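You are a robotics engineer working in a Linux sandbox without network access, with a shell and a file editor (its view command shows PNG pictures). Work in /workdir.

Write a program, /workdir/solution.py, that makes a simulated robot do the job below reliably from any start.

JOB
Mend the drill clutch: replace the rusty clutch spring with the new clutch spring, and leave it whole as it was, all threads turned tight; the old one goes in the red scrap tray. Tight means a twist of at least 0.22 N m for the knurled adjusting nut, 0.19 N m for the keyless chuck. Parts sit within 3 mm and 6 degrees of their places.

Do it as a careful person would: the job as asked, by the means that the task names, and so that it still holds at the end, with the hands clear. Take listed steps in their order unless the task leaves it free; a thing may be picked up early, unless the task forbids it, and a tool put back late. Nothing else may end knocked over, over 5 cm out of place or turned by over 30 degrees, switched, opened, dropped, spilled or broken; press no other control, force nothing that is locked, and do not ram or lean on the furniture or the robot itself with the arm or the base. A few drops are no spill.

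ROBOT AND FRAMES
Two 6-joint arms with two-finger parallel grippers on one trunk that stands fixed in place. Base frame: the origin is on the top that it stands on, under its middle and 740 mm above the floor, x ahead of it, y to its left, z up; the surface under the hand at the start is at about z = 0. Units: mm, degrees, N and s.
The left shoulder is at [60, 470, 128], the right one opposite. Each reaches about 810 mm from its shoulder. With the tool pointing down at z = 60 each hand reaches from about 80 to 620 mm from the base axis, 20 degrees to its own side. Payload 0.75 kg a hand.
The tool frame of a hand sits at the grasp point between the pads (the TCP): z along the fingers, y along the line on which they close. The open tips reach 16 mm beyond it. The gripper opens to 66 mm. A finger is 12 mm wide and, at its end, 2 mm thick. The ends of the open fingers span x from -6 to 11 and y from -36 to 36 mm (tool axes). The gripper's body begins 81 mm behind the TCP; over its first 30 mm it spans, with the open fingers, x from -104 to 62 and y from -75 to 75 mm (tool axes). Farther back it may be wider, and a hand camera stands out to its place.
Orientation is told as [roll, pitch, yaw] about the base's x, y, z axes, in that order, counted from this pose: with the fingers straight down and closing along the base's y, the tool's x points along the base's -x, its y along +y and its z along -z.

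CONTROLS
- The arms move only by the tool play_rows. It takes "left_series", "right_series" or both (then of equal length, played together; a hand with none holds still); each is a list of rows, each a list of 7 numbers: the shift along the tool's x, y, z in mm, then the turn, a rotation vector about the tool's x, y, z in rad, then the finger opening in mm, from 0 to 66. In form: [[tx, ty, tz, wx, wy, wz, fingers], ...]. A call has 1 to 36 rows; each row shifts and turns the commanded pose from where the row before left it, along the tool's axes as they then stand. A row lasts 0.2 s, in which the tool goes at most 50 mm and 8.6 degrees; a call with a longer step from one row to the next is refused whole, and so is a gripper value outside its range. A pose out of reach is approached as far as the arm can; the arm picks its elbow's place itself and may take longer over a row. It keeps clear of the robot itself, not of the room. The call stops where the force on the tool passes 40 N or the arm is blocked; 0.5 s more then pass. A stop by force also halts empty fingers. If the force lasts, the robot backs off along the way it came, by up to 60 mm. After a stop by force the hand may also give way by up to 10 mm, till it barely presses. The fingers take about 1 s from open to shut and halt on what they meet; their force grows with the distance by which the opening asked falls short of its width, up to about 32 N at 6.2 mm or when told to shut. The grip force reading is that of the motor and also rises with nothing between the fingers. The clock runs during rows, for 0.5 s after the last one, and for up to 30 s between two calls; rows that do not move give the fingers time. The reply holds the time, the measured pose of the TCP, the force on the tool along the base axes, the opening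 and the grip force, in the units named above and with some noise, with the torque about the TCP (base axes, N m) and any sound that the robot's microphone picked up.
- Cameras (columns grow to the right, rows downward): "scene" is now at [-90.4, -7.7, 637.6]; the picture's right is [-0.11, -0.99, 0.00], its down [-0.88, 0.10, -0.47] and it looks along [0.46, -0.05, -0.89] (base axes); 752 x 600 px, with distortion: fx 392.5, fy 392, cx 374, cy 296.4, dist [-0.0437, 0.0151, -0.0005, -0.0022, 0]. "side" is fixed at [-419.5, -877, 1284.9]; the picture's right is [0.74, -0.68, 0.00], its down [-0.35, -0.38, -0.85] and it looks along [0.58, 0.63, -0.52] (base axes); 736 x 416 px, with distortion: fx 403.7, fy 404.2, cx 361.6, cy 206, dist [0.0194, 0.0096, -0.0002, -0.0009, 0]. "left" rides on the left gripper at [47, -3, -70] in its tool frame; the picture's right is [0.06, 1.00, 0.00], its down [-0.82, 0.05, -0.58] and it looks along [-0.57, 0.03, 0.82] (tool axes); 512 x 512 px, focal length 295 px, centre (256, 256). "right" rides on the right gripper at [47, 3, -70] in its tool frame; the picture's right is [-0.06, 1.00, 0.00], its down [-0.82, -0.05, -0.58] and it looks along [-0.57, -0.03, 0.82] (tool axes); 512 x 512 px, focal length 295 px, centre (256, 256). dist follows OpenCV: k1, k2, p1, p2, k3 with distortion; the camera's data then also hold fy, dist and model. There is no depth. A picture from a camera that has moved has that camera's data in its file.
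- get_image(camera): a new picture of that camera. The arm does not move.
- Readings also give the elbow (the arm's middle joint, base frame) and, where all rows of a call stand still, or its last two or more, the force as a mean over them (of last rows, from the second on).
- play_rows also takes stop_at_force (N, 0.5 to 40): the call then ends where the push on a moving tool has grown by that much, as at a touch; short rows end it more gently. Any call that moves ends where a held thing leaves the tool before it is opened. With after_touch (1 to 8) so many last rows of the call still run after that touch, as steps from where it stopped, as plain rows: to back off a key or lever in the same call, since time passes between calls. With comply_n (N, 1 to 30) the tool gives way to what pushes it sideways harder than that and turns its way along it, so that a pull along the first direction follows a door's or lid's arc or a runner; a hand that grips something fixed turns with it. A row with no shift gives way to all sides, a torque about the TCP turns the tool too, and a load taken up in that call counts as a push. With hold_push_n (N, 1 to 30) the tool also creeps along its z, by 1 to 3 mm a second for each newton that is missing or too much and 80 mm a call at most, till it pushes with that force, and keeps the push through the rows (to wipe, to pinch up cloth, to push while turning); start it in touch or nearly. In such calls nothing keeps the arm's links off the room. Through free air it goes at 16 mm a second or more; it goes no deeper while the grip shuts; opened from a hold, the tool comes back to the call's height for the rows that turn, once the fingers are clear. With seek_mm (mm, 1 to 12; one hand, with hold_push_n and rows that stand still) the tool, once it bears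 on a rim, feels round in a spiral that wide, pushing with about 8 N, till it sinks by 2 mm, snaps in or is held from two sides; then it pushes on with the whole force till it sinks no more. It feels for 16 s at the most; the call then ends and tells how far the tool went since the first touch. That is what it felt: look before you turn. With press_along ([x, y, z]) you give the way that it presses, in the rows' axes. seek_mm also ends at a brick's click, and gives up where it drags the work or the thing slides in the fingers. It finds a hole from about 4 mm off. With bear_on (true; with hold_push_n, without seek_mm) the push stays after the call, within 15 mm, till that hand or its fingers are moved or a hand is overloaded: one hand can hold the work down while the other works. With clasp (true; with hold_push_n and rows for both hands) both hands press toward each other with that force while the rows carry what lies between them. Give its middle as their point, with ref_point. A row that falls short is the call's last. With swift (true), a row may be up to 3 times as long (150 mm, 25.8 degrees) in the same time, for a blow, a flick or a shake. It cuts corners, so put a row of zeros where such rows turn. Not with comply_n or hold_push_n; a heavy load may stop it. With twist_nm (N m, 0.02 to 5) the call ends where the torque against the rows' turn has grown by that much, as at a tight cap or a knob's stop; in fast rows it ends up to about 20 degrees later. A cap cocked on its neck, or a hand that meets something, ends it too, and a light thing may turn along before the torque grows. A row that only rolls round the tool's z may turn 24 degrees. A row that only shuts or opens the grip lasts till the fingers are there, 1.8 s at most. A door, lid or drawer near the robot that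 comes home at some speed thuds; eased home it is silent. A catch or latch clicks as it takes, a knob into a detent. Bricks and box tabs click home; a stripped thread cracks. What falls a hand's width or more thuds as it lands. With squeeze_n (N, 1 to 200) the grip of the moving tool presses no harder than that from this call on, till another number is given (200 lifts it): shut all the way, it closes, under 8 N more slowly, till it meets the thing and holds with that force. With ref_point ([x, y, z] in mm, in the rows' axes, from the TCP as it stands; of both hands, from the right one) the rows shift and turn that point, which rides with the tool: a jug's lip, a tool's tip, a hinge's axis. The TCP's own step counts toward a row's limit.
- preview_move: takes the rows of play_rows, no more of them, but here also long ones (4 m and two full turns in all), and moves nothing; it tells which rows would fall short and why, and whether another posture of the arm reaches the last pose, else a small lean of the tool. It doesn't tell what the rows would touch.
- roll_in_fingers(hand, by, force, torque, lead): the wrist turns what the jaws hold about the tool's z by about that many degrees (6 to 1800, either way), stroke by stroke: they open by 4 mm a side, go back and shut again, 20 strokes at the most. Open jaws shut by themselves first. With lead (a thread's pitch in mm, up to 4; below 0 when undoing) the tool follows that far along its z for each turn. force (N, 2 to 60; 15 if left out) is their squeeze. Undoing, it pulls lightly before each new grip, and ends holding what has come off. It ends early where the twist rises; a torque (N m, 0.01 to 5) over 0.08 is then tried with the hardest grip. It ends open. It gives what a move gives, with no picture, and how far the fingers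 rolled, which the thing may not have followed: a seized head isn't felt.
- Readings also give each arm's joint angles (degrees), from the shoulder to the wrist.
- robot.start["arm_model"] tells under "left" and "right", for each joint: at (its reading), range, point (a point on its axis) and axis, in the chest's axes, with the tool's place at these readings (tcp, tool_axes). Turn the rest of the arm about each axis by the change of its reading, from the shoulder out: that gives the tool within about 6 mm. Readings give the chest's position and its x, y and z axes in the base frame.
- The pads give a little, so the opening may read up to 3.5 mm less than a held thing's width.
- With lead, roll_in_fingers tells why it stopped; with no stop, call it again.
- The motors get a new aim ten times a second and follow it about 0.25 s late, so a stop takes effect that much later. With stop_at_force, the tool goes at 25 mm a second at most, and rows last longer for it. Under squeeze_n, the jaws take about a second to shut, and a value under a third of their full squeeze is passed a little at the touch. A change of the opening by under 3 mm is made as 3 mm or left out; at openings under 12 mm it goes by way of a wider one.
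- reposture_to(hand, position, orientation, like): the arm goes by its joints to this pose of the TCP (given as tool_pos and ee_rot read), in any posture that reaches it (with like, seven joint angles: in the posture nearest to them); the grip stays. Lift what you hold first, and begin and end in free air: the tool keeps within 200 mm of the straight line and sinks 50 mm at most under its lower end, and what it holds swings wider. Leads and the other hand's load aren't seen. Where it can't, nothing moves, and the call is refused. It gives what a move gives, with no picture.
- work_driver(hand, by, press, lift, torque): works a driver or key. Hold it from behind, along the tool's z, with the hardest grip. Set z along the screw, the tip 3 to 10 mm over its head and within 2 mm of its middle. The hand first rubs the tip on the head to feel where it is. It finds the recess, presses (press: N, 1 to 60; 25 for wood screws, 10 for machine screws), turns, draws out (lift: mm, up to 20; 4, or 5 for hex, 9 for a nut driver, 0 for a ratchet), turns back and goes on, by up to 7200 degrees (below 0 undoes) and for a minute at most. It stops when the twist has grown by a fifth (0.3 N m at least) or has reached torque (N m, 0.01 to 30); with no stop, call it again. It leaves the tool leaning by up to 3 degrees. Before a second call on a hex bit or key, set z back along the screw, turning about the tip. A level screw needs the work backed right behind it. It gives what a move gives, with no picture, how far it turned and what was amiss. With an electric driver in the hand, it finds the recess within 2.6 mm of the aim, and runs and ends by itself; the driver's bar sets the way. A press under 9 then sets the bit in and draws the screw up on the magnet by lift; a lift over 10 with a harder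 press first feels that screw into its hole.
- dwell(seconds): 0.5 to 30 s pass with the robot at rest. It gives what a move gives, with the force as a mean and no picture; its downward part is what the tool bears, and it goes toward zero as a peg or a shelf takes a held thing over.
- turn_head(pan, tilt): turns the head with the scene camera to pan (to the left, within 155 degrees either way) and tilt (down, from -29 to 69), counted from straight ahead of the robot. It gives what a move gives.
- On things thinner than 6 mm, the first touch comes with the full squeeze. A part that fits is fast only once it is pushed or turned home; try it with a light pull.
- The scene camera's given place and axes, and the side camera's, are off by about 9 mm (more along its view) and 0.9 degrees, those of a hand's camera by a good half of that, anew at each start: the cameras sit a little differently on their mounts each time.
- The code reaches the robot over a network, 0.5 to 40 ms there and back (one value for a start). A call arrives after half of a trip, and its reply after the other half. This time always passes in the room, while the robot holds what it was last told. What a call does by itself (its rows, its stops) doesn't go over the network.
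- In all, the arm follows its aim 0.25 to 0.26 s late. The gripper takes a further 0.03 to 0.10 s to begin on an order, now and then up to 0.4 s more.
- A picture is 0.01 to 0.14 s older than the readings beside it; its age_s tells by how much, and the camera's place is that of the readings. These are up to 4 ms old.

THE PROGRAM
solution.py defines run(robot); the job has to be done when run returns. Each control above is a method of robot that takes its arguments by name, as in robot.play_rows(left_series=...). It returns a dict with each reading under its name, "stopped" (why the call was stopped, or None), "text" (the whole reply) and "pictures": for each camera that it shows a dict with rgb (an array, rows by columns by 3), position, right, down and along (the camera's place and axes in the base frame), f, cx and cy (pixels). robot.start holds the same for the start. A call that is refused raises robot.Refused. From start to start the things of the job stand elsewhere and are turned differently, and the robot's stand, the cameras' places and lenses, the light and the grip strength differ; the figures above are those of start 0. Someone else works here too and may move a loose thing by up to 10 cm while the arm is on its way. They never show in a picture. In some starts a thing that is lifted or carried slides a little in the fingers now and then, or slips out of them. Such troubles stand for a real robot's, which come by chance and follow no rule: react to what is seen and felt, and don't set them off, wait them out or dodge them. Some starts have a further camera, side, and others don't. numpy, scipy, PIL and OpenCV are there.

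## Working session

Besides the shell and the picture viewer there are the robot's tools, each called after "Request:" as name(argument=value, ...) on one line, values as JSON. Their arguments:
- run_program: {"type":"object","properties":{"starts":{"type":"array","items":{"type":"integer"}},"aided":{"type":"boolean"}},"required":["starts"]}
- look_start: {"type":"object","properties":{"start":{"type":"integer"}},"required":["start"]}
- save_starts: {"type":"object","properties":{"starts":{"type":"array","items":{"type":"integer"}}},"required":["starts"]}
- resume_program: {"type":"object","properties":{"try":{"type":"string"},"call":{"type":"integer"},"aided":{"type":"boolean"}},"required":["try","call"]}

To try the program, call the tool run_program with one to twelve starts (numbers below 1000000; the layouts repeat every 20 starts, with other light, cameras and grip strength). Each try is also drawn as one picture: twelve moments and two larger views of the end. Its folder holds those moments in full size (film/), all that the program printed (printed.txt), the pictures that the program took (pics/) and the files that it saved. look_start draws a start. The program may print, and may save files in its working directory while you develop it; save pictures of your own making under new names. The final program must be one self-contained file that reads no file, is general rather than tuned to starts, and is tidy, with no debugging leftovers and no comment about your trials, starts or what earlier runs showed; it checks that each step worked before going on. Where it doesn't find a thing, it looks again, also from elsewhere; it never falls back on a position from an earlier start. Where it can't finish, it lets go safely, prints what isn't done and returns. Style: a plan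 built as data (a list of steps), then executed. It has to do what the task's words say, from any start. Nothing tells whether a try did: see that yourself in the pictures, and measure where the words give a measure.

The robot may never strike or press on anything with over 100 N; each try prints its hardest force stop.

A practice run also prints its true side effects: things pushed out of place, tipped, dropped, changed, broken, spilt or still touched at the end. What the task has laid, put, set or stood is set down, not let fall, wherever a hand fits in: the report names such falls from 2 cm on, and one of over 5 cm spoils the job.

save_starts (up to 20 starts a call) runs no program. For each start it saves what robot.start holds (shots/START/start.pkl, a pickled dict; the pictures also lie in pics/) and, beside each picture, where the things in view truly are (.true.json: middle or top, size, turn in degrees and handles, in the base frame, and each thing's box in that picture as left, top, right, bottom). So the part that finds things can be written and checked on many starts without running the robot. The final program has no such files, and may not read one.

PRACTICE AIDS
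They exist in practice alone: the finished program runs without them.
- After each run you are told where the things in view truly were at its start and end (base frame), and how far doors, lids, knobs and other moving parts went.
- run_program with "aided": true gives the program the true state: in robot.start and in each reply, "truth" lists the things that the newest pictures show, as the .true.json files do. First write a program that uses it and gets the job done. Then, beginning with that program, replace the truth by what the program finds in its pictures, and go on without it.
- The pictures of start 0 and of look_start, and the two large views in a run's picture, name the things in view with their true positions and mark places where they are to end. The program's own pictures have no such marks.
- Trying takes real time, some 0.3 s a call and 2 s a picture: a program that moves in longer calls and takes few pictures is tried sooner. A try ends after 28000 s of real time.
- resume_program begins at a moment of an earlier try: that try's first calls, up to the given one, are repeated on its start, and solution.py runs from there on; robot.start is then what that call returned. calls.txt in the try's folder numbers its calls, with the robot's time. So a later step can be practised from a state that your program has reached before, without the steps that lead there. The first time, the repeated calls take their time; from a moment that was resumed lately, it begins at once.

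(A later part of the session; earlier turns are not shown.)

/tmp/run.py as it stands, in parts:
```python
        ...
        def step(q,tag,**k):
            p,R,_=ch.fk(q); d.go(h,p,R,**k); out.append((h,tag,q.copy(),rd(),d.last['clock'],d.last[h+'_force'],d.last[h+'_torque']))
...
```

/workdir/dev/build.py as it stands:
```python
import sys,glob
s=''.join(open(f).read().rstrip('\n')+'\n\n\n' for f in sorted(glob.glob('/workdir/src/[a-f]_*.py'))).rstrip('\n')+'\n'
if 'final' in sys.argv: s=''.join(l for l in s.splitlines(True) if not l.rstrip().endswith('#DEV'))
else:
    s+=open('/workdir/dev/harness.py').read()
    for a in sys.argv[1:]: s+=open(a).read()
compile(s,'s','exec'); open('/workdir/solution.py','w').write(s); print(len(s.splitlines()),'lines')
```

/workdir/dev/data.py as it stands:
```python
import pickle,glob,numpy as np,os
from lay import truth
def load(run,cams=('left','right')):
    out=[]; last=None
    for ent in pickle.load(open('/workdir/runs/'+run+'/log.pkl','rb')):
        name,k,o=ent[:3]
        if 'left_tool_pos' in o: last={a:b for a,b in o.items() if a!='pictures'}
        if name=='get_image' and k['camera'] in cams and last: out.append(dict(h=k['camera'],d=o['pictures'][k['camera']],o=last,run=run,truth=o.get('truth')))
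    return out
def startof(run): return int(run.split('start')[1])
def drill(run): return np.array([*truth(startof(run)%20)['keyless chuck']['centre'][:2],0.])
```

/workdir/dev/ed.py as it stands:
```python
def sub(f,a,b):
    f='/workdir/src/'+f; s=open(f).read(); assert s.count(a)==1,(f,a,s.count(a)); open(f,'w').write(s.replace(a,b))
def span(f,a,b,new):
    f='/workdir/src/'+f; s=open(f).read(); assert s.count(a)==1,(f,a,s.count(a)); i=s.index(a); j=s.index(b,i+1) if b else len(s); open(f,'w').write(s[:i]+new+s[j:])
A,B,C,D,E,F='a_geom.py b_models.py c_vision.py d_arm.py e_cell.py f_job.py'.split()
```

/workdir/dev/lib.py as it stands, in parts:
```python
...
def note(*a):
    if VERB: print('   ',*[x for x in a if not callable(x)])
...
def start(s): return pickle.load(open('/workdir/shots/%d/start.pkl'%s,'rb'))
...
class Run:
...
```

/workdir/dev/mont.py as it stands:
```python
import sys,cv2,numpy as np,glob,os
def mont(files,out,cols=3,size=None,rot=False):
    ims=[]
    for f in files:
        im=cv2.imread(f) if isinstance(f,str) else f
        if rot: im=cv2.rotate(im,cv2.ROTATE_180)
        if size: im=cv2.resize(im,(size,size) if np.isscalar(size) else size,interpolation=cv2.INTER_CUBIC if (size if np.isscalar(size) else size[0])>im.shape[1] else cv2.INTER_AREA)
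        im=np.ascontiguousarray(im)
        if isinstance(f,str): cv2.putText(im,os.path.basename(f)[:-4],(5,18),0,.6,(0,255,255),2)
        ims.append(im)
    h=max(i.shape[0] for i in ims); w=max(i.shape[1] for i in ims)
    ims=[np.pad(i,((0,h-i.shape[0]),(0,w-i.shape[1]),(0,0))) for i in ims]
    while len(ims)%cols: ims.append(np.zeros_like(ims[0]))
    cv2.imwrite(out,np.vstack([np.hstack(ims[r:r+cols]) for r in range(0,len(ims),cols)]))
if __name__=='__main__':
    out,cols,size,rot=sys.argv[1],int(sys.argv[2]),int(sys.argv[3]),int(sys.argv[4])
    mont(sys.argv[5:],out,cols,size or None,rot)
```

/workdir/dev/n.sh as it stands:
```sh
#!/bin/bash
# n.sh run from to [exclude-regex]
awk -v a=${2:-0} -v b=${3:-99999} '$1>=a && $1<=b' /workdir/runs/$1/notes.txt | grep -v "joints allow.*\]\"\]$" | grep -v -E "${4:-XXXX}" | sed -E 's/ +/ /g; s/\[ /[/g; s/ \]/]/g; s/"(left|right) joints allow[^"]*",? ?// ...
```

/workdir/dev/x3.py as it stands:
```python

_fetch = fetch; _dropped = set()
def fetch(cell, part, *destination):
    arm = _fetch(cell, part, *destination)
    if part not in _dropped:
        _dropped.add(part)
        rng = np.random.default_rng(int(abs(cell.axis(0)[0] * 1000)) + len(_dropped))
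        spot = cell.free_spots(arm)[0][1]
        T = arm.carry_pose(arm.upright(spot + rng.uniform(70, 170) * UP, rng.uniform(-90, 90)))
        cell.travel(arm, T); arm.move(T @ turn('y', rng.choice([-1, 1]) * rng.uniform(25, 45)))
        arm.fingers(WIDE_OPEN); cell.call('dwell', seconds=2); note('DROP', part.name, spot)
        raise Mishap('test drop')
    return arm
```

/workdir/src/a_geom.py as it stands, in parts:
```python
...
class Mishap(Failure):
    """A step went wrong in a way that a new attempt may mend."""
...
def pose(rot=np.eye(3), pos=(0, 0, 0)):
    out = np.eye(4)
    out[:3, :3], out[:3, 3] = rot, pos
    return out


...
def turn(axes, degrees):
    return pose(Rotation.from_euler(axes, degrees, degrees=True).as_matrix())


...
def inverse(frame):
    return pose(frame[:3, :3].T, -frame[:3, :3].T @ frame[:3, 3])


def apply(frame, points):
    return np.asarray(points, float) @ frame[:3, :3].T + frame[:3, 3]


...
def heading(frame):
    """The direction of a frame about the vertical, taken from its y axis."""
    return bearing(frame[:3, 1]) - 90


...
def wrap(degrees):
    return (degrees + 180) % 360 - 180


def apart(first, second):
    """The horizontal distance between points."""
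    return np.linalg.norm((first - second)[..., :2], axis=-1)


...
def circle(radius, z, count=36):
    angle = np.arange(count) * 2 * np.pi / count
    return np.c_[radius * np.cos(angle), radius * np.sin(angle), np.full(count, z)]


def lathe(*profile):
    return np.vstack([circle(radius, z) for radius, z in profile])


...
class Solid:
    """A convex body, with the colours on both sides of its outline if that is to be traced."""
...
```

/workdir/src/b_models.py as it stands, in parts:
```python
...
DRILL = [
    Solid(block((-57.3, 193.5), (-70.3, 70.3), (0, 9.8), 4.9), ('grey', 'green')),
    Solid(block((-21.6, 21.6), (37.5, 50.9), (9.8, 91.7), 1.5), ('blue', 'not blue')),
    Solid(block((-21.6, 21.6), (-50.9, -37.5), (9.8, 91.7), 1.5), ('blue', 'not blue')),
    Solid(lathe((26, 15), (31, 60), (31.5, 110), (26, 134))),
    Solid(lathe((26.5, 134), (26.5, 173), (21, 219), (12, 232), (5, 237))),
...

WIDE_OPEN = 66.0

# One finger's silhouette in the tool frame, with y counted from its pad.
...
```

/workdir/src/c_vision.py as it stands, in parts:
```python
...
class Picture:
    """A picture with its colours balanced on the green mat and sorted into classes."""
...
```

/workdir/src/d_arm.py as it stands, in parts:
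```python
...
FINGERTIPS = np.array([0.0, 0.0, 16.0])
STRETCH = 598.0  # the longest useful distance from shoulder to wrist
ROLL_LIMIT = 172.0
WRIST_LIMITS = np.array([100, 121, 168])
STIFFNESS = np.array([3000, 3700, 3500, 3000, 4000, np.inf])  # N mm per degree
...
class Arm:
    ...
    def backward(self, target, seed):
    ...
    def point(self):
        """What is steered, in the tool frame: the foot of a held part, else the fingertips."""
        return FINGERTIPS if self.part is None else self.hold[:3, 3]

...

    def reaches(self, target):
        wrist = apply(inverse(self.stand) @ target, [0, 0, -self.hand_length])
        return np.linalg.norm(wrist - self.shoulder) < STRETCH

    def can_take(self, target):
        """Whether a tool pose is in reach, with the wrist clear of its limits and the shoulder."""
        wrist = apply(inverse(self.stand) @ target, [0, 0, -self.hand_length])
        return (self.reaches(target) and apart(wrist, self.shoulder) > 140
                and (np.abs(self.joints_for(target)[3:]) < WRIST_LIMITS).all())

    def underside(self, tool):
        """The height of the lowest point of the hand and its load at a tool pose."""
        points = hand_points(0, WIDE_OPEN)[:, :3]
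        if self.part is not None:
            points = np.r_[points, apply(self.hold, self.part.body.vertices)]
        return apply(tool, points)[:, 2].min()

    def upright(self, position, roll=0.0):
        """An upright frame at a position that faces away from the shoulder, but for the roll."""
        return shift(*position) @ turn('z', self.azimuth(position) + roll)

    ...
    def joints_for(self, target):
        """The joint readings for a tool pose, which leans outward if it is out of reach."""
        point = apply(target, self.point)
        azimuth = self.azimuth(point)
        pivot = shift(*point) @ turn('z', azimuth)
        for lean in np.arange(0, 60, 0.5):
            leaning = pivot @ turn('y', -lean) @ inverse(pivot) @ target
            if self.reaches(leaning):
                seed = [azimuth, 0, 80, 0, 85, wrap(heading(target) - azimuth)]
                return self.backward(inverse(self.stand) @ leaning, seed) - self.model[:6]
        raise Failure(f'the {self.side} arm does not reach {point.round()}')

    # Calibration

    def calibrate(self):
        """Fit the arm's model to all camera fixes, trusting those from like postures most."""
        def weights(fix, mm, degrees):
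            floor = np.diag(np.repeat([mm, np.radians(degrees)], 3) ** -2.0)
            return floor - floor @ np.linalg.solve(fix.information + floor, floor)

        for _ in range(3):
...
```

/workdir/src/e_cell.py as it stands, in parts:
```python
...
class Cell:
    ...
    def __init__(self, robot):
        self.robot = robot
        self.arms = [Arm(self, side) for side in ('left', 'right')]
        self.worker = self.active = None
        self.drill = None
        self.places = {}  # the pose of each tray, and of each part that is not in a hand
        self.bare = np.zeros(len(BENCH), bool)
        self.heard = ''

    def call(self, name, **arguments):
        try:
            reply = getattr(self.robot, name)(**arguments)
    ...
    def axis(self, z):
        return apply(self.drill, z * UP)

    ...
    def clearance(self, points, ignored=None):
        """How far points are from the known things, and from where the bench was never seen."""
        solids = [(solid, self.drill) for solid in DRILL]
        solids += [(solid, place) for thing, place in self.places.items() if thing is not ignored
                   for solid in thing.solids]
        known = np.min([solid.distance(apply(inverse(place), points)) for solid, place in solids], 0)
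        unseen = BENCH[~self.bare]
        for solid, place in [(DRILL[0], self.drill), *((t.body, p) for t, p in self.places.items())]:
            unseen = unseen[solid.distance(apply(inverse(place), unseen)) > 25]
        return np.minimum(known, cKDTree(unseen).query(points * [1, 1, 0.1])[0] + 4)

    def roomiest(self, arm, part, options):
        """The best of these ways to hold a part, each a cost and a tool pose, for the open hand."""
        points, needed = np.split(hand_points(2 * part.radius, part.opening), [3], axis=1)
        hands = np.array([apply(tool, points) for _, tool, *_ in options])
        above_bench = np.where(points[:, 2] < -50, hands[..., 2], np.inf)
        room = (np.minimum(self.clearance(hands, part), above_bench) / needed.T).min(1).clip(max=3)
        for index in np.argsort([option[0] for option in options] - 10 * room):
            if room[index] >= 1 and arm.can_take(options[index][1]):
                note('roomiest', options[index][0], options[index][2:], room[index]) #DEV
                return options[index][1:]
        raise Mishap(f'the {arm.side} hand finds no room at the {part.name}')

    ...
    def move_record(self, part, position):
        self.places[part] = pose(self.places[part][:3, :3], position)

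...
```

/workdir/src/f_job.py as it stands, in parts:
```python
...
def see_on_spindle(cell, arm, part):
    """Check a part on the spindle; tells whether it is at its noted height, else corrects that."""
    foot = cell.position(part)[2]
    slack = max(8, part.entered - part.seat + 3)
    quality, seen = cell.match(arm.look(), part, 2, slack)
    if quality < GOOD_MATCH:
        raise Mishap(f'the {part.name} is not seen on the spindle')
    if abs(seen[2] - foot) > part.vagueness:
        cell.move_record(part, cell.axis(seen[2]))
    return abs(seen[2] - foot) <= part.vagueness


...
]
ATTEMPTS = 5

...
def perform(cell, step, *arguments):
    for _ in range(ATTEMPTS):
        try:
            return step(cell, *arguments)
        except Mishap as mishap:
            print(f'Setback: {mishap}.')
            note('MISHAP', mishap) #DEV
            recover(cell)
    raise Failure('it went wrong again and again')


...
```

```bash
cd /workdir; W=200 dev/n.sh 028_start1 98 175 'drill [0-9]|finger fix|tray '
```

```text
 100.4 c56 p8 TRUTH keyless chuck [102.0, -144.0, 171.0] [132.0, 211.0] tilt 45 yaw 38.00
 100.4 c56 p8 move right 14 [110.4 -122.4 150.8] miss [-0.9 -1. -0.9] [-0.2 0.1 -0.2 -0.1 -0. 0.3]
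 101.9 c57 p8 TEXT ['heard: thud']
 101.9 c57 p8 TRUTH keyless chuck [75.0, -157.0, 21.0] [-5.0, 47.0] tilt 90 yaw 115.00
 101.9 c57 p8 fingers 66.00 65.80 [103.8 -125.5 165.2]
 104.4 c58 p8 DROP chuck [90. -130. 0.]
 104.4 c58 p8 MISHAP test drop
 105.4 c59 p8 fingers 61.60 61.60 [103.9 -125.4 165.4]
 106.1 c60 p8 fingers 66.00 65.80 [103.4 -125.2 165.1]
 106.1 c60 p8 ===== set the chuck aside
 111.4 c61 p8 move right 24 [97.1 -178.2 204.5] miss [0.5 -0.2 1.5] [0.1 0.4 -0.1 0. 0.3 -0.1]
 111.4 c62 p9 spot chuck 1.00 [68.5 -140.7 2.]
 111.4 c62 p9 resting chuck [0.85, 1.46, 1.01]
 111.4 c62 p9 spot chuck 0.73 [28.5 -3.1 2.]
 111.4 c62 p9 resting chuck [0.96, 0.97, 0.94]
 111.4 c62 p9 spot chuck 0.72 [208.5 -176.7 2.]
 111.4 c62 p9 found chuck 1.50 [62.5 -141.5 20.8] 90.00 -159.00
 111.4 c62 p9 roomiest 23.14 (array([[0. , -0.4, -0.9, 91.9],
 119.1 c63 p9 move right 29 [67.6 -140. 67.] miss [0.1 -0.4 0.4] [0.2 0.2 0. -0.4 0. -0.3]
 119.1 c64 p10 spot chuck 0.98 [86.5 -137.5 2.]
 119.1 c64 p10 resting chuck [0.85, 1.55, 0.78]
 119.1 c64 p10 found chuck 1.75 [64.7 -140.5 20.8] 90.00 -159.00
 120.5 c65 p10 fingers 61.60 61.60 [67.8 -138.8 66.6]
 121.3 c66 p10 settle right [69.2 -138.3 51.9] miss [-0.5 0.3 0.3] [-0.1 -0.1 0.2 -0.1 -0.2 -0.1] trim [0. 0. 0.]
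 121.3 c67 p11 match chuck 0.52 [94.1 -129.2 20.8] [92.6 -129.4 20.8]
 123.0 c68 p11 move right 5 [68.3 -139.2 19.6] miss [0.1 -0.4 -0.8] [-0. -0.2 -0. 0.1 -0.1 0.5]
 123.0 c69 p12 match chuck 0.62 [92.6 -129.4 20.8] [92. -130. 21.8]
 124.0 c70 p12 settle right [67.4 -139.4 19.] miss [-0.1 -0. -0.4] [0. -0.1 0.1 -0.2 -0.1 -0.3] trim [0. 0. 0.]
 125.7 c71 p12 TRUTH keyless chuck [75.0, -156.0, 21.0] [-5.0, 47.0] tilt 90 yaw 114.00
 125.7 c71 p12 fingers 0 40.70 [66.7 -139.2 19.5]
 127.0 c72 p12 TRUTH keyless chuck [75.0, -157.0, 45.0] [19.0, 71.0] tilt 90 yaw 113.00
 127.0 c72 p12 move right 4 [91.2 -131. 46.1] miss [-0.6 -1.4 -0.7] [-0. 0. -0.1 -0.4 -0.1 0.1]
 127.0 c73 p13 hold chuck 0.56 0.56 [-23.1 0.1 29.9] change [-0.5 0.1 0.] 0.75
 127.0 c73 p13 roomiest -13.72 (array([[0.3, -1. , 0. , 90.],
 135.6 c74 p13 TRUTH keyless chuck [106.0, -223.0, 180.0] [141.0, 219.0] tilt 20 yaw 96.00
 137.1 c75 p13 TRUTH keyless chuck [105.0, -225.0, 80.0] [41.0, 119.0] tilt 20 yaw 96.00
 137.1 c75 p13 move right 41 [92.7 -201.1 50.4] miss [0.1 -1.2 -1.3] [-0. 0.1 -0.4 0.1 0.3 0.2]
 137.1 c76 p14 hold chuck 0.70 0.70 [-23.1 0.1 29.9] change [-0. 0.1 -0.] 0.00
 138.9 c77 p14 TRUTH keyless chuck [106.0, -225.0, 44.0] [5.0, 82.0] tilt 20 yaw 96.00
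 138.9 c77 p14 move right 4 [92.7 -200.9 13.7] miss [0.1 -1.1 -0.9] [0.1 0.1 -0.4 -0. 0.4 -0.1]
 140.3 c78 p14 TRUTH keyless chuck [106.0, -223.0, 37.0] [-2.0, 75.0] tilt 20 yaw 96.00
 140.3 c78 p14 move right 4 [93. -198.9 6.8] miss [0.4 1. 1.2] [0.1 0.1 0.2 -0.1 -0.1 -0.]
 142.5 c80 p14 TRUTH keyless chuck [108.0, -212.0, 32.0] [0.0, 63.0] tilt 0 yaw 92.00
 142.5 c80 p14 fingers 61.60 61.80 [90.2 -209.7 31.5]
 144.4 c81 p14 move right 7 [90.4 -209.6 112.7] miss [0.2 0.1 -1.9] [0. -0.4 -0. 0. 0.1 -0.3]
 146.0 c82 p14 fingers 66.00 65.80 [90.5 -209.7 112.8]
 148.8 c83 p14 move right 11 [75.9 -265. 202.] miss [-0.1 -0.7 -1.] [0. 0.2 -0.3 -0. 0.2 -0.3]
 148.8 c84 p15 spot chuck 0.97 [92.4 -191.1 2.]
 148.8 c84 p15 resting chuck [1.48, 1.01, 1.25]
 148.8 c84 p15 found chuck 1.68 [93.9 -198.6 31.5] 0.00 0.00
 148.8 c84 p15 roomiest 0.00 (array([[0.3, -1. , 0. , 93.9],
 151.7 c85 p15 move right 8 [92.3 -195.1 87.] miss [-2.4 0.6 -1.] [-0.5 -0.1 -0.1 0. 0.1 0.4]
 151.7 c86 p16 spot chuck 0.98 [89.9 -194.6 2.]
 151.7 c86 p16 resting chuck [1.42, 0.85, 0.89]
 151.7 c86 p16 found chuck 1.62 [92.9 -199.1 31.5] 0.00 0.00
 153.3 c87 p16 fingers 61.60 61.80 [92.4 -195.9 86.]
 154.1 c88 p16 settle right [93.7 -195.7 73.3] miss [0.1 0.5 0.3] [0.1 -0.1 0.2 -0.2 -0.2 -0.5] trim [0. 0. 0.]
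 154.1 c89 p17 match chuck 0.60 [92.9 -199.1 0.] [93.4 -198.8 0.]
 156.3 c90 p17 move right 7 [94.5 -196. 16.3] miss [0.4 -0.1 0.3] [0.2 -0. 0.1 -0.2 -0.2 -0.4]
 156.3 c91 p18 match chuck 0.55 [93.4 -198.8 0.] [93.6 -199.1 1.]
 157.3 c92 p18 settle right [93.7 -196.2 15.1] miss [-0.6 -0. 0.1] [-0.3 0. -0. 0.3 -0. 0.7] trim [0. 0. 0.]
 158.9 c93 p18 fingers 0 40.70 [93.7 -196.7 13.6]
 160.2 c94 p18 TRUTH keyless chuck [108.0, -212.0, 55.0] [23.0, 87.0] tilt 0 yaw 92.00
 160.2 c94 p18 move right 4 [93.1 -199.3 24.9] miss [-0.1 -0.4 -1.1] [0. -0.3 0.1 -0.1 -0.1 -0.4]
 160.2 c95 p19 hold chuck 0.59 0.59 [2.3 0. 29.] change [0. 0. -0.3] 0.00
 160.2 c95 p19 roomiest -14.08 (array([[0.2, -1. , 0. , 90.],
 164.4 c96 p19 TRUTH keyless chuck [103.0, -183.0, 76.0] [44.0, 107.0] tilt 0 yaw 94.00
 164.4 c96 p19 move right 14 [89.5 -170.3 45.] miss [-0.5 -0.3 0.] [-0.1 -0.1 0.1 0. -0.2 0.1]
 164.4 c97 p20 hold chuck 0.60 0.60 [2. 0. 29.] change [0.2 0. -0.] -0.00
 166.4 c98 p20 TRUTH keyless chuck [103.0, -183.0, 38.0] [7.0, 70.0] tilt 0 yaw 93.00
 166.4 c98 p20 move right 5 [89.9 -170.1 7.7] miss [-0.1 -0.1 -0.3] [-0.1 -0.1 0. 0.1 -0. 0.4]
 167.8 c99 p20 TRUTH keyless chuck [103.0, -185.0, 32.0] [0.0, 63.0] tilt 0 yaw 93.00
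 167.8 c99 p20 move right 4 [89.5 -171.8 0.5] miss [-0.5 -1.8 1.5] [-0.1 0.2 0.1 0.2 -0.8 0.4]
 170.4 c101 p20 fingers 61.60 61.60 [90.4 -169.7 13.4]
 172.4 c102 p20 move right 7 [90.3 -171.1 97.] miss [-0.1 -1.4 0.6] [0. 0.3 -0.2 0. -0.1 -0.3]
 172.4 c103 p21 match chuck 0.62 [89.4 -171.5 0.] [88.9 -171.8 -0.]
 172.4 c103 p21 ===== pull the collar off and set it aside
 174.3 c104 p21 fingers 66.00 65.80 [90.5 -171.1 97.2]
```

```bash
cd /workdir; grep -h -A0 "short by" runs/028_start{2,4,7}/notes.txt | cut -c1-420 | awk 'NR%4==1'; W=220 dev/n.sh 028_start4 150 180 'drill [0-9]|finger fix|tray |TEXT'
```

```text
 284.1 c177 p30  TEXT ["left hand out of reach, approached as far as the arm can: row 8 (row 8: the arm would meet the robot's body; short by 28.0 mm and 1.0 degrees)"]
 294.8 c185 p32  TEXT ["left hand out of reach, approached as far as the arm can: row 7 (row 7: the arm would meet the robot's body; short by 28.0 mm and 1.0 degrees)"]
 305.5 c193 p34  TEXT ["left hand out of reach, approached as far as the arm can: row 7 (row 7: the arm would meet the robot's body; short by 7.0 mm and 0.0 degrees)"]
 171.3 c106 p20  TEXT ["left hand out of reach, approached as far as the arm can: row 9 (row 9: the arm would meet the robot's body; short by 25.0 mm and 0.0 degrees)"]
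 183.0 c114 p22  TEXT ["left hand out of reach, approached as far as the arm can: row 8 (row 8: the arm would meet the robot's body; short by 17.0 mm and 1.0 degrees)"]
 186.7 c118 p22  TEXT ['left hand out of reach, approached as far as the arm can: row 1 (row 1: joint 5 at its end (1 is at the shoulder); short by 19.0 mm and 0.0 degrees)']
 189.7 c122 p22  TEXT ['left hand out of reach, approached as far as the arm can: row 1 (row 1: joint 5 at its end (1 is at the shoulder); short by 20.0 mm and 0.0 degrees)']
 204.0 c124 p27  TEXT ["left hand out of reach, approached as far as the arm can: row 4 (row 4: the arm would meet the robot's body; short by 10.0 mm and 0.0 degrees)"]
 210.3 c132 p29  TEXT ["left hand out of reach, approached as far as the arm can: row 2 (row 2: the arm would meet the robot's body; short by 7.0 mm and 0.0 degrees)"]
 151.8 c96 p18 TRUTH clutch collar [118.0, 60.0, 153.0] [133.0, 174.0] tilt 1 yaw -22.00
 151.8 c96 p18 move left 20 [129.5 70.9 133.3] miss [-0.5 0.9 -1.9] [0.1 -0.2 -0.1 0.1 -0.1 -0.1]
 153.9 c97 p18 TRUTH clutch collar [119.0, 59.0, 157.0] [124.0, 190.0] tilt 27 yaw -25.00
 153.9 c97 p18 move left 8 [121. 69.1 139.2] miss [0.9 -0.4 -0.6] [-0. -0.2 0.2 0.2 -0.1 -0.]
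 155.7 c98 p18 TRUTH clutch collar [18.0, 85.0, 27.0] [-8.0, 61.0] tilt 90 yaw 170.00
 155.7 c98 p18 fingers 66.00 65.70 [127.8 69.3 142.8]
 158.2 c99 p18 TRUTH clutch collar [4.0, 88.0, 27.0] [-4.0, 57.0] tilt 90 yaw 170.00
 158.2 c99 p18 DROP collar [130. 70. 0.]
 158.2 c99 p18 MISHAP test drop
 162.4 c100 p18 move left 18 [114.2 126.7 202.2] miss [-0.1 1.1 -0.8] [-0. 0.3 -0.5 -0.1 0.3 0.3]
 162.4 c101 p19 spot collar 0.89 [13. 93. 2.]
 162.4 c101 p19 resting collar [0.91, 1.68, 1.03]
 162.4 c101 p19 found collar 1.68 [13.7 97.5 26.5] 90.00 -99.00
 162.4 c101 p19 roomiest 20.02 (array([[-0. , 1. , -0.2, 16.8],
 165.4 c102 p19 move left 13 [13.2 96.2 176.7] miss [-0.4 -0.6 98.7] [0. 0. 0. 0. 0. 0.] out of reach
 165.4 c102 p19 MISHAP the left arm was stopped: out of reach
 168.3 c104 p19 move left 8 [22.3 154. 202.8] miss [0.1 0.2 -0.2] [-0.2 -0.1 0. -0.2 -0.1 0.]
 168.3 c105 p20 spot collar 0.89 [13.7 91.5 2.]
 168.3 c105 p20 resting collar [1.02, 1.72, 1.06]
 168.3 c105 p20 found collar 1.92 [13.7 99. 26.5] 90.00 -103.00
 168.3 c105 p20 roomiest 20.22 (array([[-0. , 1. , -0.2, 18.1],
 171.3 c106 p20 move left 12 [14.2 99.3 155.6] miss [0.6 0.9 77.6] [0. 0. 0. 0. 0. 0.] out of reach
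 171.3 c106 p20 MISHAP the left arm was stopped: out of reach
 174.4 c108 p20 move left 9 [21.7 156.6 202.6] miss [-0.5 1.3 -0.4] [-0. 0.1 -0.2 -0.2 -0.1 0.1]
 174.4 c109 p21 spot collar 0.90 [13.7 91. 2.]
 174.4 c109 p21 resting collar [1.05, 1.76, 1.05]
 174.4 c109 p21 found collar 1.96 [13.7 98.5 26.5] 90.00 -99.00
 174.4 c109 p21 roomiest 20.02 (array([[-0. , 1. , -0.2, 16.8],
 177.1 c110 p21 move left 12 [13.8 98.4 167.4] miss [0.2 0.5 89.4] [0. 0. 0. 0. 0. 0.] out of reach
 177.1 c110 p21 MISHAP the left arm was stopped: out of reach
```

View /workdir/runs/028_start4/film.png

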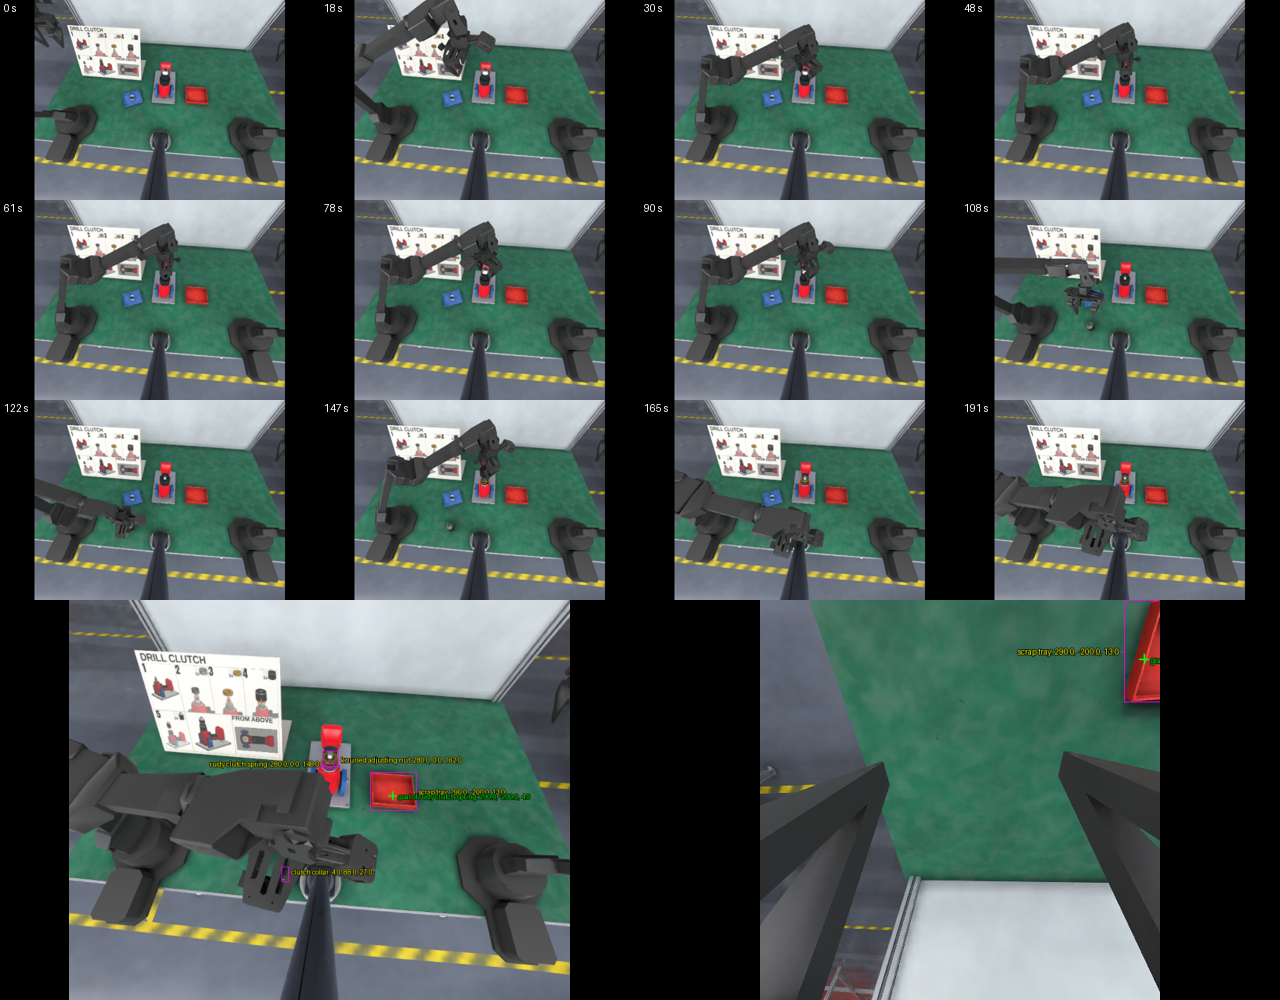

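```bash
cd /workdir; W=250 dev/n.sh 028_start4 177 187 'drill [0-9]|finger fix|tray |spot|resting'; cd dev; python3 - <<'EOF'
from lib import *
R=Run('028_start4')
for i in range(100,120):
    n,k,o=R.log[i]
    if n!='get_image': print(i,n,np.round(o['left_joint angles']),np.round(o['left_tool_pos']),np.round(o['left_ee_rot']))
st=start(0); im=st['pictures']['side']['rgb']; cv2.imwrite('/workdir/pics/a.png',cv2.resize(im[:,:,::-1],None,fx=2,fy=2,interpolation=cv2.INTER_CUBIC))
EOF
```

```text
 177.1 c110 p21 TEXT ["left hand out of reach, approached as far as the arm can: row 8 (row 8: the arm would meet the robot's body; short by 15.0 mm and 1.0 degrees)"]
 177.1 c110 p21 move left 12 [13.8 98.4 167.4] miss [0.2 0.5 89.4] [0. 0. 0. 0. 0. 0.] out of reach
 177.1 c110 p21 MISHAP the left arm was stopped: out of reach
 180.2 c112 p21 move left 9 [22.7 156.6 202.8] miss [0.5 1.7 -0.2] [0. 0.3 -0.4 0.1 0. -0.2]
 180.2 c113 p22 found collar 1.95 [14. 97.7 26.5] 90.00 -99.00
 180.2 c113 p22 roomiest 20.02 (array([[-0. , 1. , -0.2, 17.],
 183.0 c114 p22 TEXT ["left hand out of reach, approached as far as the arm can: row 8 (row 8: the arm would meet the robot's body; short by 17.0 mm and 1.0 degrees)"]
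 183.0 c114 p22 move left 12 [14.1 97.3 169.1] miss [0.2 0.2 91.1] [0. 0. 0. 0. 0. 0.] out of reach
 183.0 c114 p22 MISHAP the left arm was stopped: out of reach
 185.1 c116 p22 TEXT ['left hand out of reach, approached as far as the arm can: row 4 (row 4: joint 5 at its end (1 is at the shoulder); short by 21.0 mm and 1.0 degrees)']
 185.1 c116 p22 move left 23 [14.4 96.9 260.4] miss [-288.7 -372.9 -49.6] [0. 0. 0. 0. 0. 0.] out of reach
 185.1 c116 p22 MISHAP the left arm was stopped: out of reach
 186.7 c118 p22 TEXT ['left hand out of reach, approached as far as the arm can: row 1 (row 1: joint 5 at its end (1 is at the shoulder); short by 19.0 mm and 0.0 degrees)']
 186.7 c118 p22 move left 19 [14.1 96.4 263.2] miss [-289. -373.4 -46.8] [0. 0. 0. 0. 0. 0.] out of reach
 186.7 c118 p22 MISHAP the left arm was stopped: out of reach
101 play_rows [ 99.  24.   0.  66.  -1. 113.   0.] [  2.  78. 190.] [  1.  24. -98.]
102 reposture_to [ 99.  24.   0.  66.  -1. 113.   0.] [  2.  78. 190.] [  1.  24. -98.]
103 play_rows [99. -5.  0. 98. -0. 87.  1.] [ 12. 142. 217.] [  0.  -0. -98.]
105 play_rows [ 99.  24.   0.  71.  -2. 110.  -3.] [  3.  80. 169.] [   1.   25. -102.]
106 reposture_to [ 99.  24.   0.  71.  -2. 110.  -3.] [  3.  80. 169.] [   1.   25. -102.]
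107 play_rows [99. -6.  0. 99. -0. 87.  1.] [ 12. 145. 216.] [  0.   0. -98.]
109 play_rows [ 99.  24.   0.  69.  -1. 111.   0.] [  2.  80. 181.] [  1.  24. -98.]
110 reposture_to [ 99.  24.   0.  69.  -1. 111.   0.] [  3.  80. 181.] [  1.  24. -98.]
111 play_rows [99. -6.  0. 99. -1. 87.  1.] [ 12. 145. 217.] [  1.  -0. -98.]
113 play_rows [ 99.  24.   0.  68.  -1. 112.   0.] [  3.  79. 183.] [  1.  24. -98.]
114 reposture_to [ 99.  24.   0.  68.  -1. 112.   0.] [  3.  79. 182.] [  1.  24. -98.]
115 play_rows [ 99.  23.   0.  51.  -1. 125.   0.] [  3.  79. 274.] [  1.  19. -98.]
116 reposture_to [ 99.  23.   0.  51.  -1. 125.   0.] [  3.  79. 275.] [  1.  19. -98.]
117 play_rows [ 99.  23.   0.  50.  -1. 126.   0.] [  2.  79. 277.] [  1.  19. -98.]
118 reposture_to [ 99.  23.   0.  50.  -1. 126.   0.] [  2.  79. 278.] [  1.  19. -98.]
119 play_rows [ 99.  23.   0.  50.  -1. 126.   0.] [  2.  79. 278.] [  1.  19. -98.]
```

View /workdir/pics/a.png

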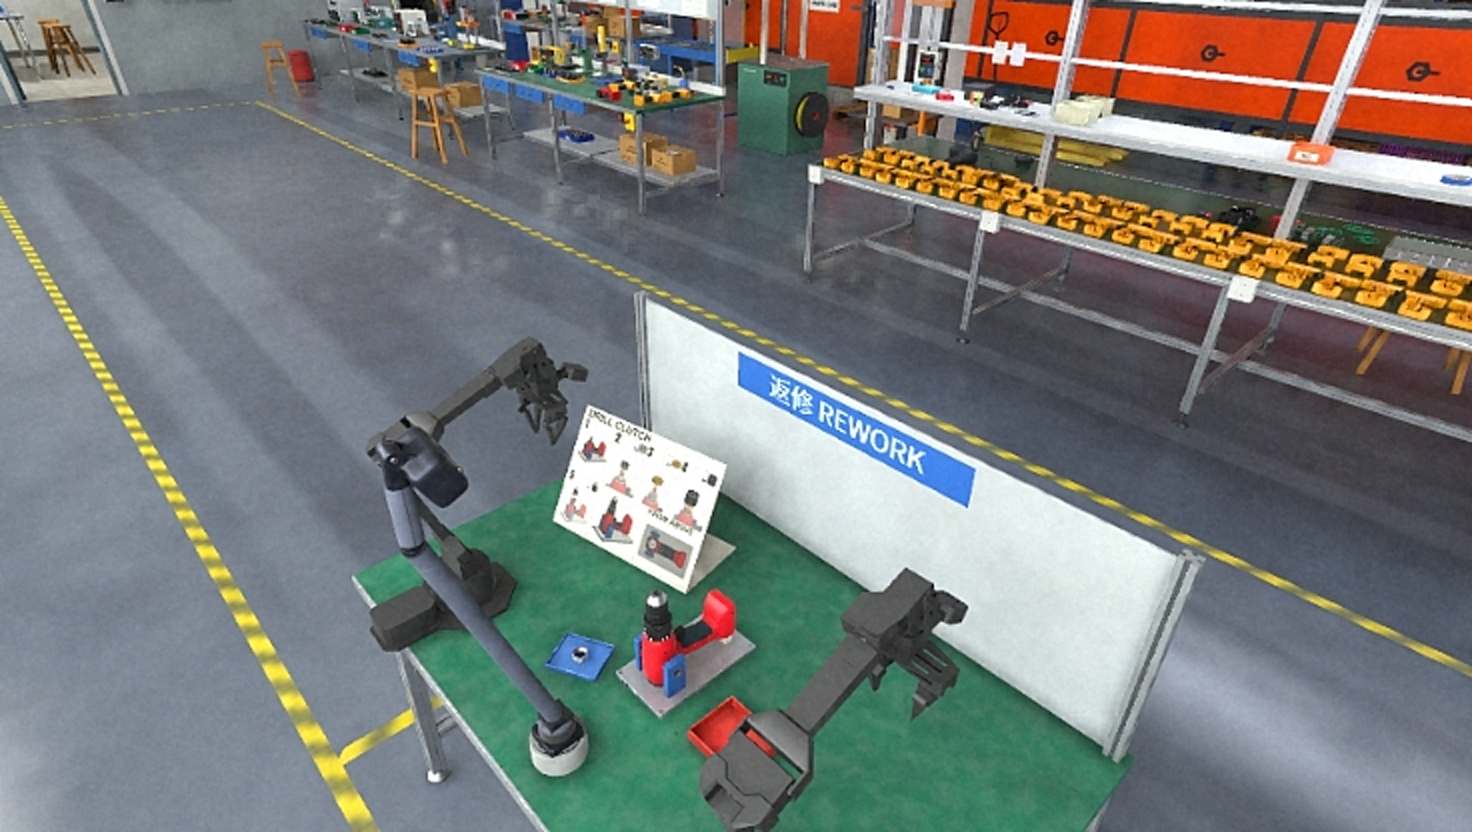

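```bash
cd /workdir; grep -n "=====\|MISHAP" runs/028_start1/notes.txt | cut -c1-100 | tail -12; W=200 dev/n.sh 028_start1 470 497 'drill [0-9]|finger fix|tray '; W=200 dev/n.sh 028_start7 178 204 'drill [0-9]|finger fix|tray '
```

```text
214: 196.2 c117 p24  MISHAP test drop
260: 219.1 c137 p31  ===== unscrew the adjusting nut
334: 322.1 c192 p35  MISHAP test drop
337: 323.9 c194 p35  ===== set the nut aside
405: 370.8 c227 p47  ===== put the rusty spring in the scrap tray
428: 398.7 c242 p50  MISHAP test drop
485: 430.8 c270 p59  ===== put the new spring on
528: 461.8 c291 p64  MISHAP test drop
578: 493.1 c318 p72  MISHAP the new spring does not lie in its place on the spindle
586: 498.7 c324 p73  MISHAP the fingers missed the new spring
594: 504.6 c330 p74  MISHAP the fingers missed the new spring
602: 509.8 c336 p75  MISHAP the fingers missed the new spring
 470.8 c296 p65 move right 9 [46.9 -82.2 39.5] miss [-1.1 -1.4 -0.5] [-0.1 0.3 -0.5 -0. 0.4 0.]
 470.8 c297 p66 spot new spring 0.98 [47.8 -87.8 2.]
 470.8 c297 p66 resting new spring [1.67, 1.25]
 470.8 c297 p66 found new spring 1.87 [49.3 -83.3 7.5] 0.00 0.00
 472.3 c298 p66 fingers 52 51.70 [46.6 -83.2 37.9]
 473.0 c299 p66 settle right [49.1 -80.4 25.3] miss [-0.4 -0.1 0.3] [-0.1 -0. 0.1 0. -0.2 0.1] trim [0. 0. 0.]
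 473.0 c300 p67 match new spring 0.70 [49.3 -83.3 0.] [49. -83.3 -0.]
 474.6 c301 p67 move right 4 [49.6 -80.2 5.] miss [0.4 0.1 0.] [0. -0.1 0.2 0.1 -0.2 0.1]
 474.6 c302 p68 match new spring 0.66 [49. -83.3 -0.] [49.2 -83.4 0.3]
 475.5 c303 p68 settle right [49.1 -79.9 3.4] miss [-0.3 0.5 0.2] [-0. -0. 0.1 -0. 0. 0.] trim [0. 0. 0.]
 477.2 c304 p68 fingers 0 30.80 [49.5 -80.3 2.2]
 478.5 c305 p68 TRUTH clutch spring [59.0, -99.0, 33.0] [25.0, 41.0] tilt 180 yaw -38.00
 478.5 c305 p68 move right 4 [49.1 -83.4 25.1] miss [-0.2 -0.1 -0.1] [-0. -0. -0. -0.1 0. -0.2]
 478.5 c306 p69 hold new spring 0.60 0.60 [2.1 0.4 19.9] change [0.9 0.4 -1.9] -2.47
 482.6 c307 p69 TRUTH clutch spring [282.0, -101.0, 205.0] [196.0, 214.0] tilt 178 yaw -69.00
 482.6 c307 p69 move right 15 [274.8 -97.2 195.1] miss [2.8 -0.2 -1.9] [0.2 -0.3 0.2 0.1 0.1 -0.1]
 482.6 c308 p70 hold new spring 0.62 0.62 [1.1 0.3 21.5] change [1. 0.3 -1.6] -0.56
 483.9 c309 p70 TRUTH clutch spring [278.0, -102.0, 203.0] [193.0, 212.0] tilt 177 yaw -69.00
 483.9 c309 p70 settle right [271.5 -96.8 190.8] miss [-0.5 0.2 -0.2] [-0.1 0. -0.1 0.1 0.1 0.1] trim [0. 0. 0.]
 483.9 c310 p71 hold new spring 0.62 0.61 [1.2 0.3 21.5] change [-0.1 0.3 0.] -0.04
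 485.1 c311 p71 settle right [271.4 -96.9 191.] miss [-0.6 0.1 -0.] [-0.1 0.1 -0.1 0.1 0.1 0.1] trim [0. 0. 0.]
 487.5 c312 p71 TRUTH clutch spring [280.0, -101.0, 159.0] [151.0, 167.0] tilt 179 yaw -68.00
 487.5 c312 p71 move right 9 [272.7 -95.8 147.3] miss [0.7 1.2 1.3] [-0.1 0.2 0. 0.1 0.4 0.1]
 488.2 c313 p71 settle right [272.7 -95.8 147.2] miss [0.7 1.2 1.2] [-0.1 0.2 -0. 0.1 0.4 0.1] trim [0. 0. 0.]
 488.9 c314 p71 settle right [272.7 -95.8 147.] miss [0.7 1.2 1.] [-0.1 0.2 -0. 0.1 0.4 0.1] trim [-0.3 -0.5 -0.5]
 490.2 c315 p71 TRUTH clutch spring [280.0, -101.0, 148.0] [140.0, 156.0] tilt 180 yaw -68.00
 490.2 c315 p71 move right 4 [272.8 -96. 136.4] miss [0.8 1. -1.6] [-0. -0. -0.3 0.1 0.6 0.]
 493.1 c317 p71 fingers 52 51.90 [273.3 -95. 141.9]
 493.1 c318 p72 match new spring 0.50 [272. -97. 140.] [271.3 -97.3 133.7]
 493.1 c318 p72 MISHAP the new spring does not lie in its place on the spindle
 494.7 c319 p72 fingers 66.00 66.00 [273. -95.2 142.]
 495.8 c320 p72 fingers 52 51.90 [273.1 -95.2 142.1]
 496.6 c321 p72 move right 1 [272.5 -95.4 137.6] miss [-1.2 -0.9 1.] [-0.1 0.3 -0.2 0. -0.1 0.]
 496.6 c322 p73 match new spring 0.54 [272. -97. 133.7] [273.3 -96.1 135.]
 180.6 c112 p23 TEXT ['heard: pop']
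 180.6 c112 p23 TRUTH clutch collar [180.0, 49.0, 216.0] [196.0, 235.0] tilt 0 yaw -90.00
 180.6 c112 p23 move left 12 [137.1 66.1 195.6] miss [0.1 -0.9 0.6] [0.1 -0. 0.2 0.1 0.1 0.]
 180.6 c113 p24 hold collar 0.58 0.60 [4.5 -0. 23.7] change [-0.4 -0. -0.9] 1.35
 185.8 c114 p24 TRUTH clutch collar [-26.0, 154.0, 112.0] [92.0, 133.0] tilt 2 yaw -59.00
 185.8 c114 p24 move left 21 [-69.8 170.8 92.2] miss [0.2 0.8 2.] [0.1 0.2 0.1 0.2 -0.5 -0.7]
 187.9 c115 p24 TRUTH clutch collar [-28.0, 151.0, 113.0] [81.0, 144.0] tilt 24 yaw -61.00
 187.9 c115 p24 move left 8 [-77.9 174.5 94.3] miss [-0.7 -2.3 0.2] [-0. -0.2 0.3 -0.2 0.2 0.3]
 189.5 c116 p24 TRUTH clutch collar [-39.0, 159.0, 20.0] [0.0, 39.0] tilt 0 yaw -58.00
 189.5 c116 p24 fingers 66.00 66.10 [-72.6 169.4 99.6]
 192.0 c117 p24 DROP collar [-70. 170. 0.]
 192.0 c117 p24 MISHAP test drop
 195.9 c118 p24 move left 17 [-61.6 230. 203.4] miss [0.1 1. 0.4] [0.1 0.1 -0.1 0.1 -0.1 -0.2]
 195.9 c119 p25 spot collar 1.00 [-83. 174.8 2.]
 195.9 c119 p25 resting collar [1.52, 1.02, 1.36]
 195.9 c119 p25 found collar 1.72 [-83. 177.8 19.5] 0.00 0.00
 195.9 c119 p25 roomiest 3.95 (array([[0.9, -0.5, 0. , -83.],
 199.1 c120 p25 TRUTH clutch collar [-29.0, 90.0, 20.0] [0.0, 39.0] tilt 0 yaw -54.00
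 199.1 c120 p25 move left 10 [-82.7 174.7 63.1] miss [0.5 -0.1 -0.9] [0.1 -0.2 0.1 0.5 -0.1 -0.6]
 199.1 c121 p26 spot collar 0.69 [-85. 155.8 2.]
 199.1 c121 p26 MISHAP the collar is no longer where it was
 201.7 c122 p26 move left 10 [-65.2 232.7 202.7] miss [0.8 0.5 -0.3] [-0.2 0.1 -0.2 -0.1 0.1 0.]
 201.7 c123 p27 spot collar 0.90 [-77. 103.8 2.]
 201.7 c123 p27 resting collar [1.41, 1.27, 1.21]
 201.7 c123 p27 spot collar 0.73 [12.3 123.8 2.]
 201.7 c123 p27 resting collar [0.48, 0.71, 0.67]
 201.7 c123 p27 spot collar 0.73 [-193. 183.8 2.]
 201.7 c123 p27 resting collar [0.72, 0.82, 0.84]
 201.7 c123 p27 spot collar 0.69 [-182.5 276.9 2.]
 201.7 c123 p27 found collar 1.41 [-73.3 105.3 19.5] 0.00 0.00
 201.7 c123 p27 roomiest 0.00 (array([[0.9, -0.5, 0. , -73.3],
 204.0 c124 p27 TEXT ["left hand out of reach, approached as far as the arm can: row 4 (row 4: the arm would meet the robot's body; short by 10.0 mm and 0.0 degrees)"]
 204.0 c124 p27 move left 11 [-73.1 138.7 203.4] miss [0.8 36.3 139.4] [0. 0. 0. 0. 0. 0.] out of reach
 204.0 c124 p27 MISHAP the left arm was stopped: out of reach
```

```bash
cd /workdir/dev; python3 - <<'EOF'
from lib import *
st=start(0); p=Picture(st['pictures']['side'])
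def hit(u,v,axis,val):
    d=p.pose[:3,:3]@np.r_[(np.array([u,v])/2-p.centre)/p.focal,1]; o=p.pose[:3,3]; return o+d*(val-o[axis])/d[axis]
for uv in (558,752),(557,735),(552,712),(412,548),(398,490),(531,750),(588,750),(470,610),(490,610): print(uv,hit(*uv,1,0).round())
for uv in (352,578),(520,826),(1132,762),(660,442),(720,480),(1100,750): print(uv,hit(*uv,2,0).round())
EOF
```

```text
(558, 752) [-13.  -0.   6.]
(557, 735) [-10.   0.  50.]
(552, 712) [-12.   0. 113.]
(412, 548) [-168.    0.  576.]
(398, 490) [-167.    0.  670.]
(531, 750) [-62.   0.  57.]
(588, 750) [ 46.   0. -45.]
(470, 610) [-112.    0.  424.]
(490, 610) [-82.   0. 405.]
(352, 578) [-110.  706.    0.]
(520, 826) [-134.  -72.    0.]
(1132, 762) [ 731. -708.    0.]
(660, 442) [760. 667.   0.]
(720, 480) [762. 415.   0.]
(1100, 750) [ 713. -658.    0.]
```

```bash
cd /workdir; cat > /tmp/e3.py <<'EOF'
import sys; sys.path.insert(0,'/workdir/dev')
from ed import *
sub(B,"WIDE_OPEN = 66.0\n","""# The robot's own camera mast, in the base frame.
MAST = Solid(np.r_[lathe((60, 0), (60, 120)), circle(35, 580) - [170, 0, 0]])

WIDE_OPEN = 66.0
""")
span(D,"    def can_take(self, target):","    def underside",'''    def posture(self, target):
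        """The joint readings for a tool pose, or None if that is too far or bends the wrist too much."""
        if not self.reaches(target):
            return None
        azimuth = self.azimuth(apply(target, self.point))
        seed = [azimuth, 0, 80, 0, 85, wrap(heading(target) - azimuth)]
        joints = self.backward(inverse(self.stand) @ target, seed) - self.model[:6]
        return joints if (np.abs(joints[3:5]) < WRIST_LIMITS).all() else None

    def can_take(self, target):
        """Whether the arm can take a tool pose, with some roll to spare and clear of its shoulder."""
        joints = self.posture(target)
        return (joints is not None and abs(joints[5]) < ROLL_LIMIT - 4
                and apart(self.wrist(target), self.shoulder) > 140)

''')
sub(D,'''    def reaches(self, target):
        wrist = apply(inverse(self.stand) @ target, [0, 0, -self.hand_length])
        return np.linalg.norm(wrist - self.shoulder) < STRETCH
''','''    def wrist(self, target):
        return apply(inverse(self.stand) @ target, [0, 0, -self.hand_length])

    def reaches(self, target):
        return np.linalg.norm(self.wrist(target) - self.shoulder) < STRETCH
''')
span(D,"        point = apply(target, self.point)\n","    # Calibration",'''        point = apply(target, self.point)
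        pivot = self.upright(point)
        for lean in np.arange(0, 90, 0.5):
            joints = self.posture(pivot @ turn('y', -lean) @ inverse(pivot) @ target)
            if joints is not None:
                return joints
        raise Mishap(f'the {self.side} arm does not reach {point.round()}')

''')
sub(D,"WRIST_LIMITS = np.array([100, 121, 168])","WRIST_LIMITS = np.array([110, 121])")
sub(E,"solids = [(solid, self.drill) for solid in DRILL]","solids = [(MAST, self.worker.stand)] + [(solid, self.drill) for solid in DRILL]")
sub(E,"        self.heard = ''\n\n    def call","        self.heard = ''\n        self.chosen, self.failed = [], []  # tool poses picked in this attempt, and in failed ones\n\n    def call")
span(E,"        for index in np.argsort([option[0]","        raise Mishap(f'the {arm.side} hand finds no room","""        costs = [option[0] for option in options] - 10 * room
        for tool in self.failed:
            costs += 15 * (np.linalg.norm(hands - apply(tool, points), axis=2).mean(1) < 35)
        for index in costs.argsort():
            if room[index] >= 1 and arm.can_take(options[index][1]):
                tool = options[index][1]; note('roomiest', options[index][0], room[index], apply(tool, FINGERTIPS), 'roll', wrap(heading(tool) - arm.azimuth(tool[:3, 3])), 'lean', np.degrees(np.arcsin(tool[2, 0]))) #DEV
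                self.chosen.append(options[index][1])
                return options[index][1:]
""")
sub(F,'''    for _ in range(ATTEMPTS):
        try:
            return step(cell, *arguments)
        except Mishap as mishap:
            print(f'Setback: {mishap}.')
            note('MISHAP', mishap) #DEV
''','''    cell.failed = []
    for _ in range(ATTEMPTS):
        cell.chosen = []
        try:
            return step(cell, *arguments)
        except Mishap as mishap:
            print(f'Setback: {mishap}.')
            note('MISHAP', mishap) #DEV
            cell.failed += cell.chosen[-1:]
''')
sub(F,"ATTEMPTS = 5","ATTEMPTS = 7")
sub(F,'''    if abs(seen[2] - foot) > part.vagueness:
        cell.move_record(part, cell.axis(seen[2]))
    return abs(seen[2] - foot) <= part.vagueness
''','''    height = max(seen[2], part.seat)
    if abs(height - foot) > part.vagueness:
        cell.move_record(part, cell.axis(height))
    return abs(height - foot) <= part.vagueness
''')
EOF
python3 /tmp/e3.py; python3 dev/build.py dev/x3.py
```

```text
1781 lines
```

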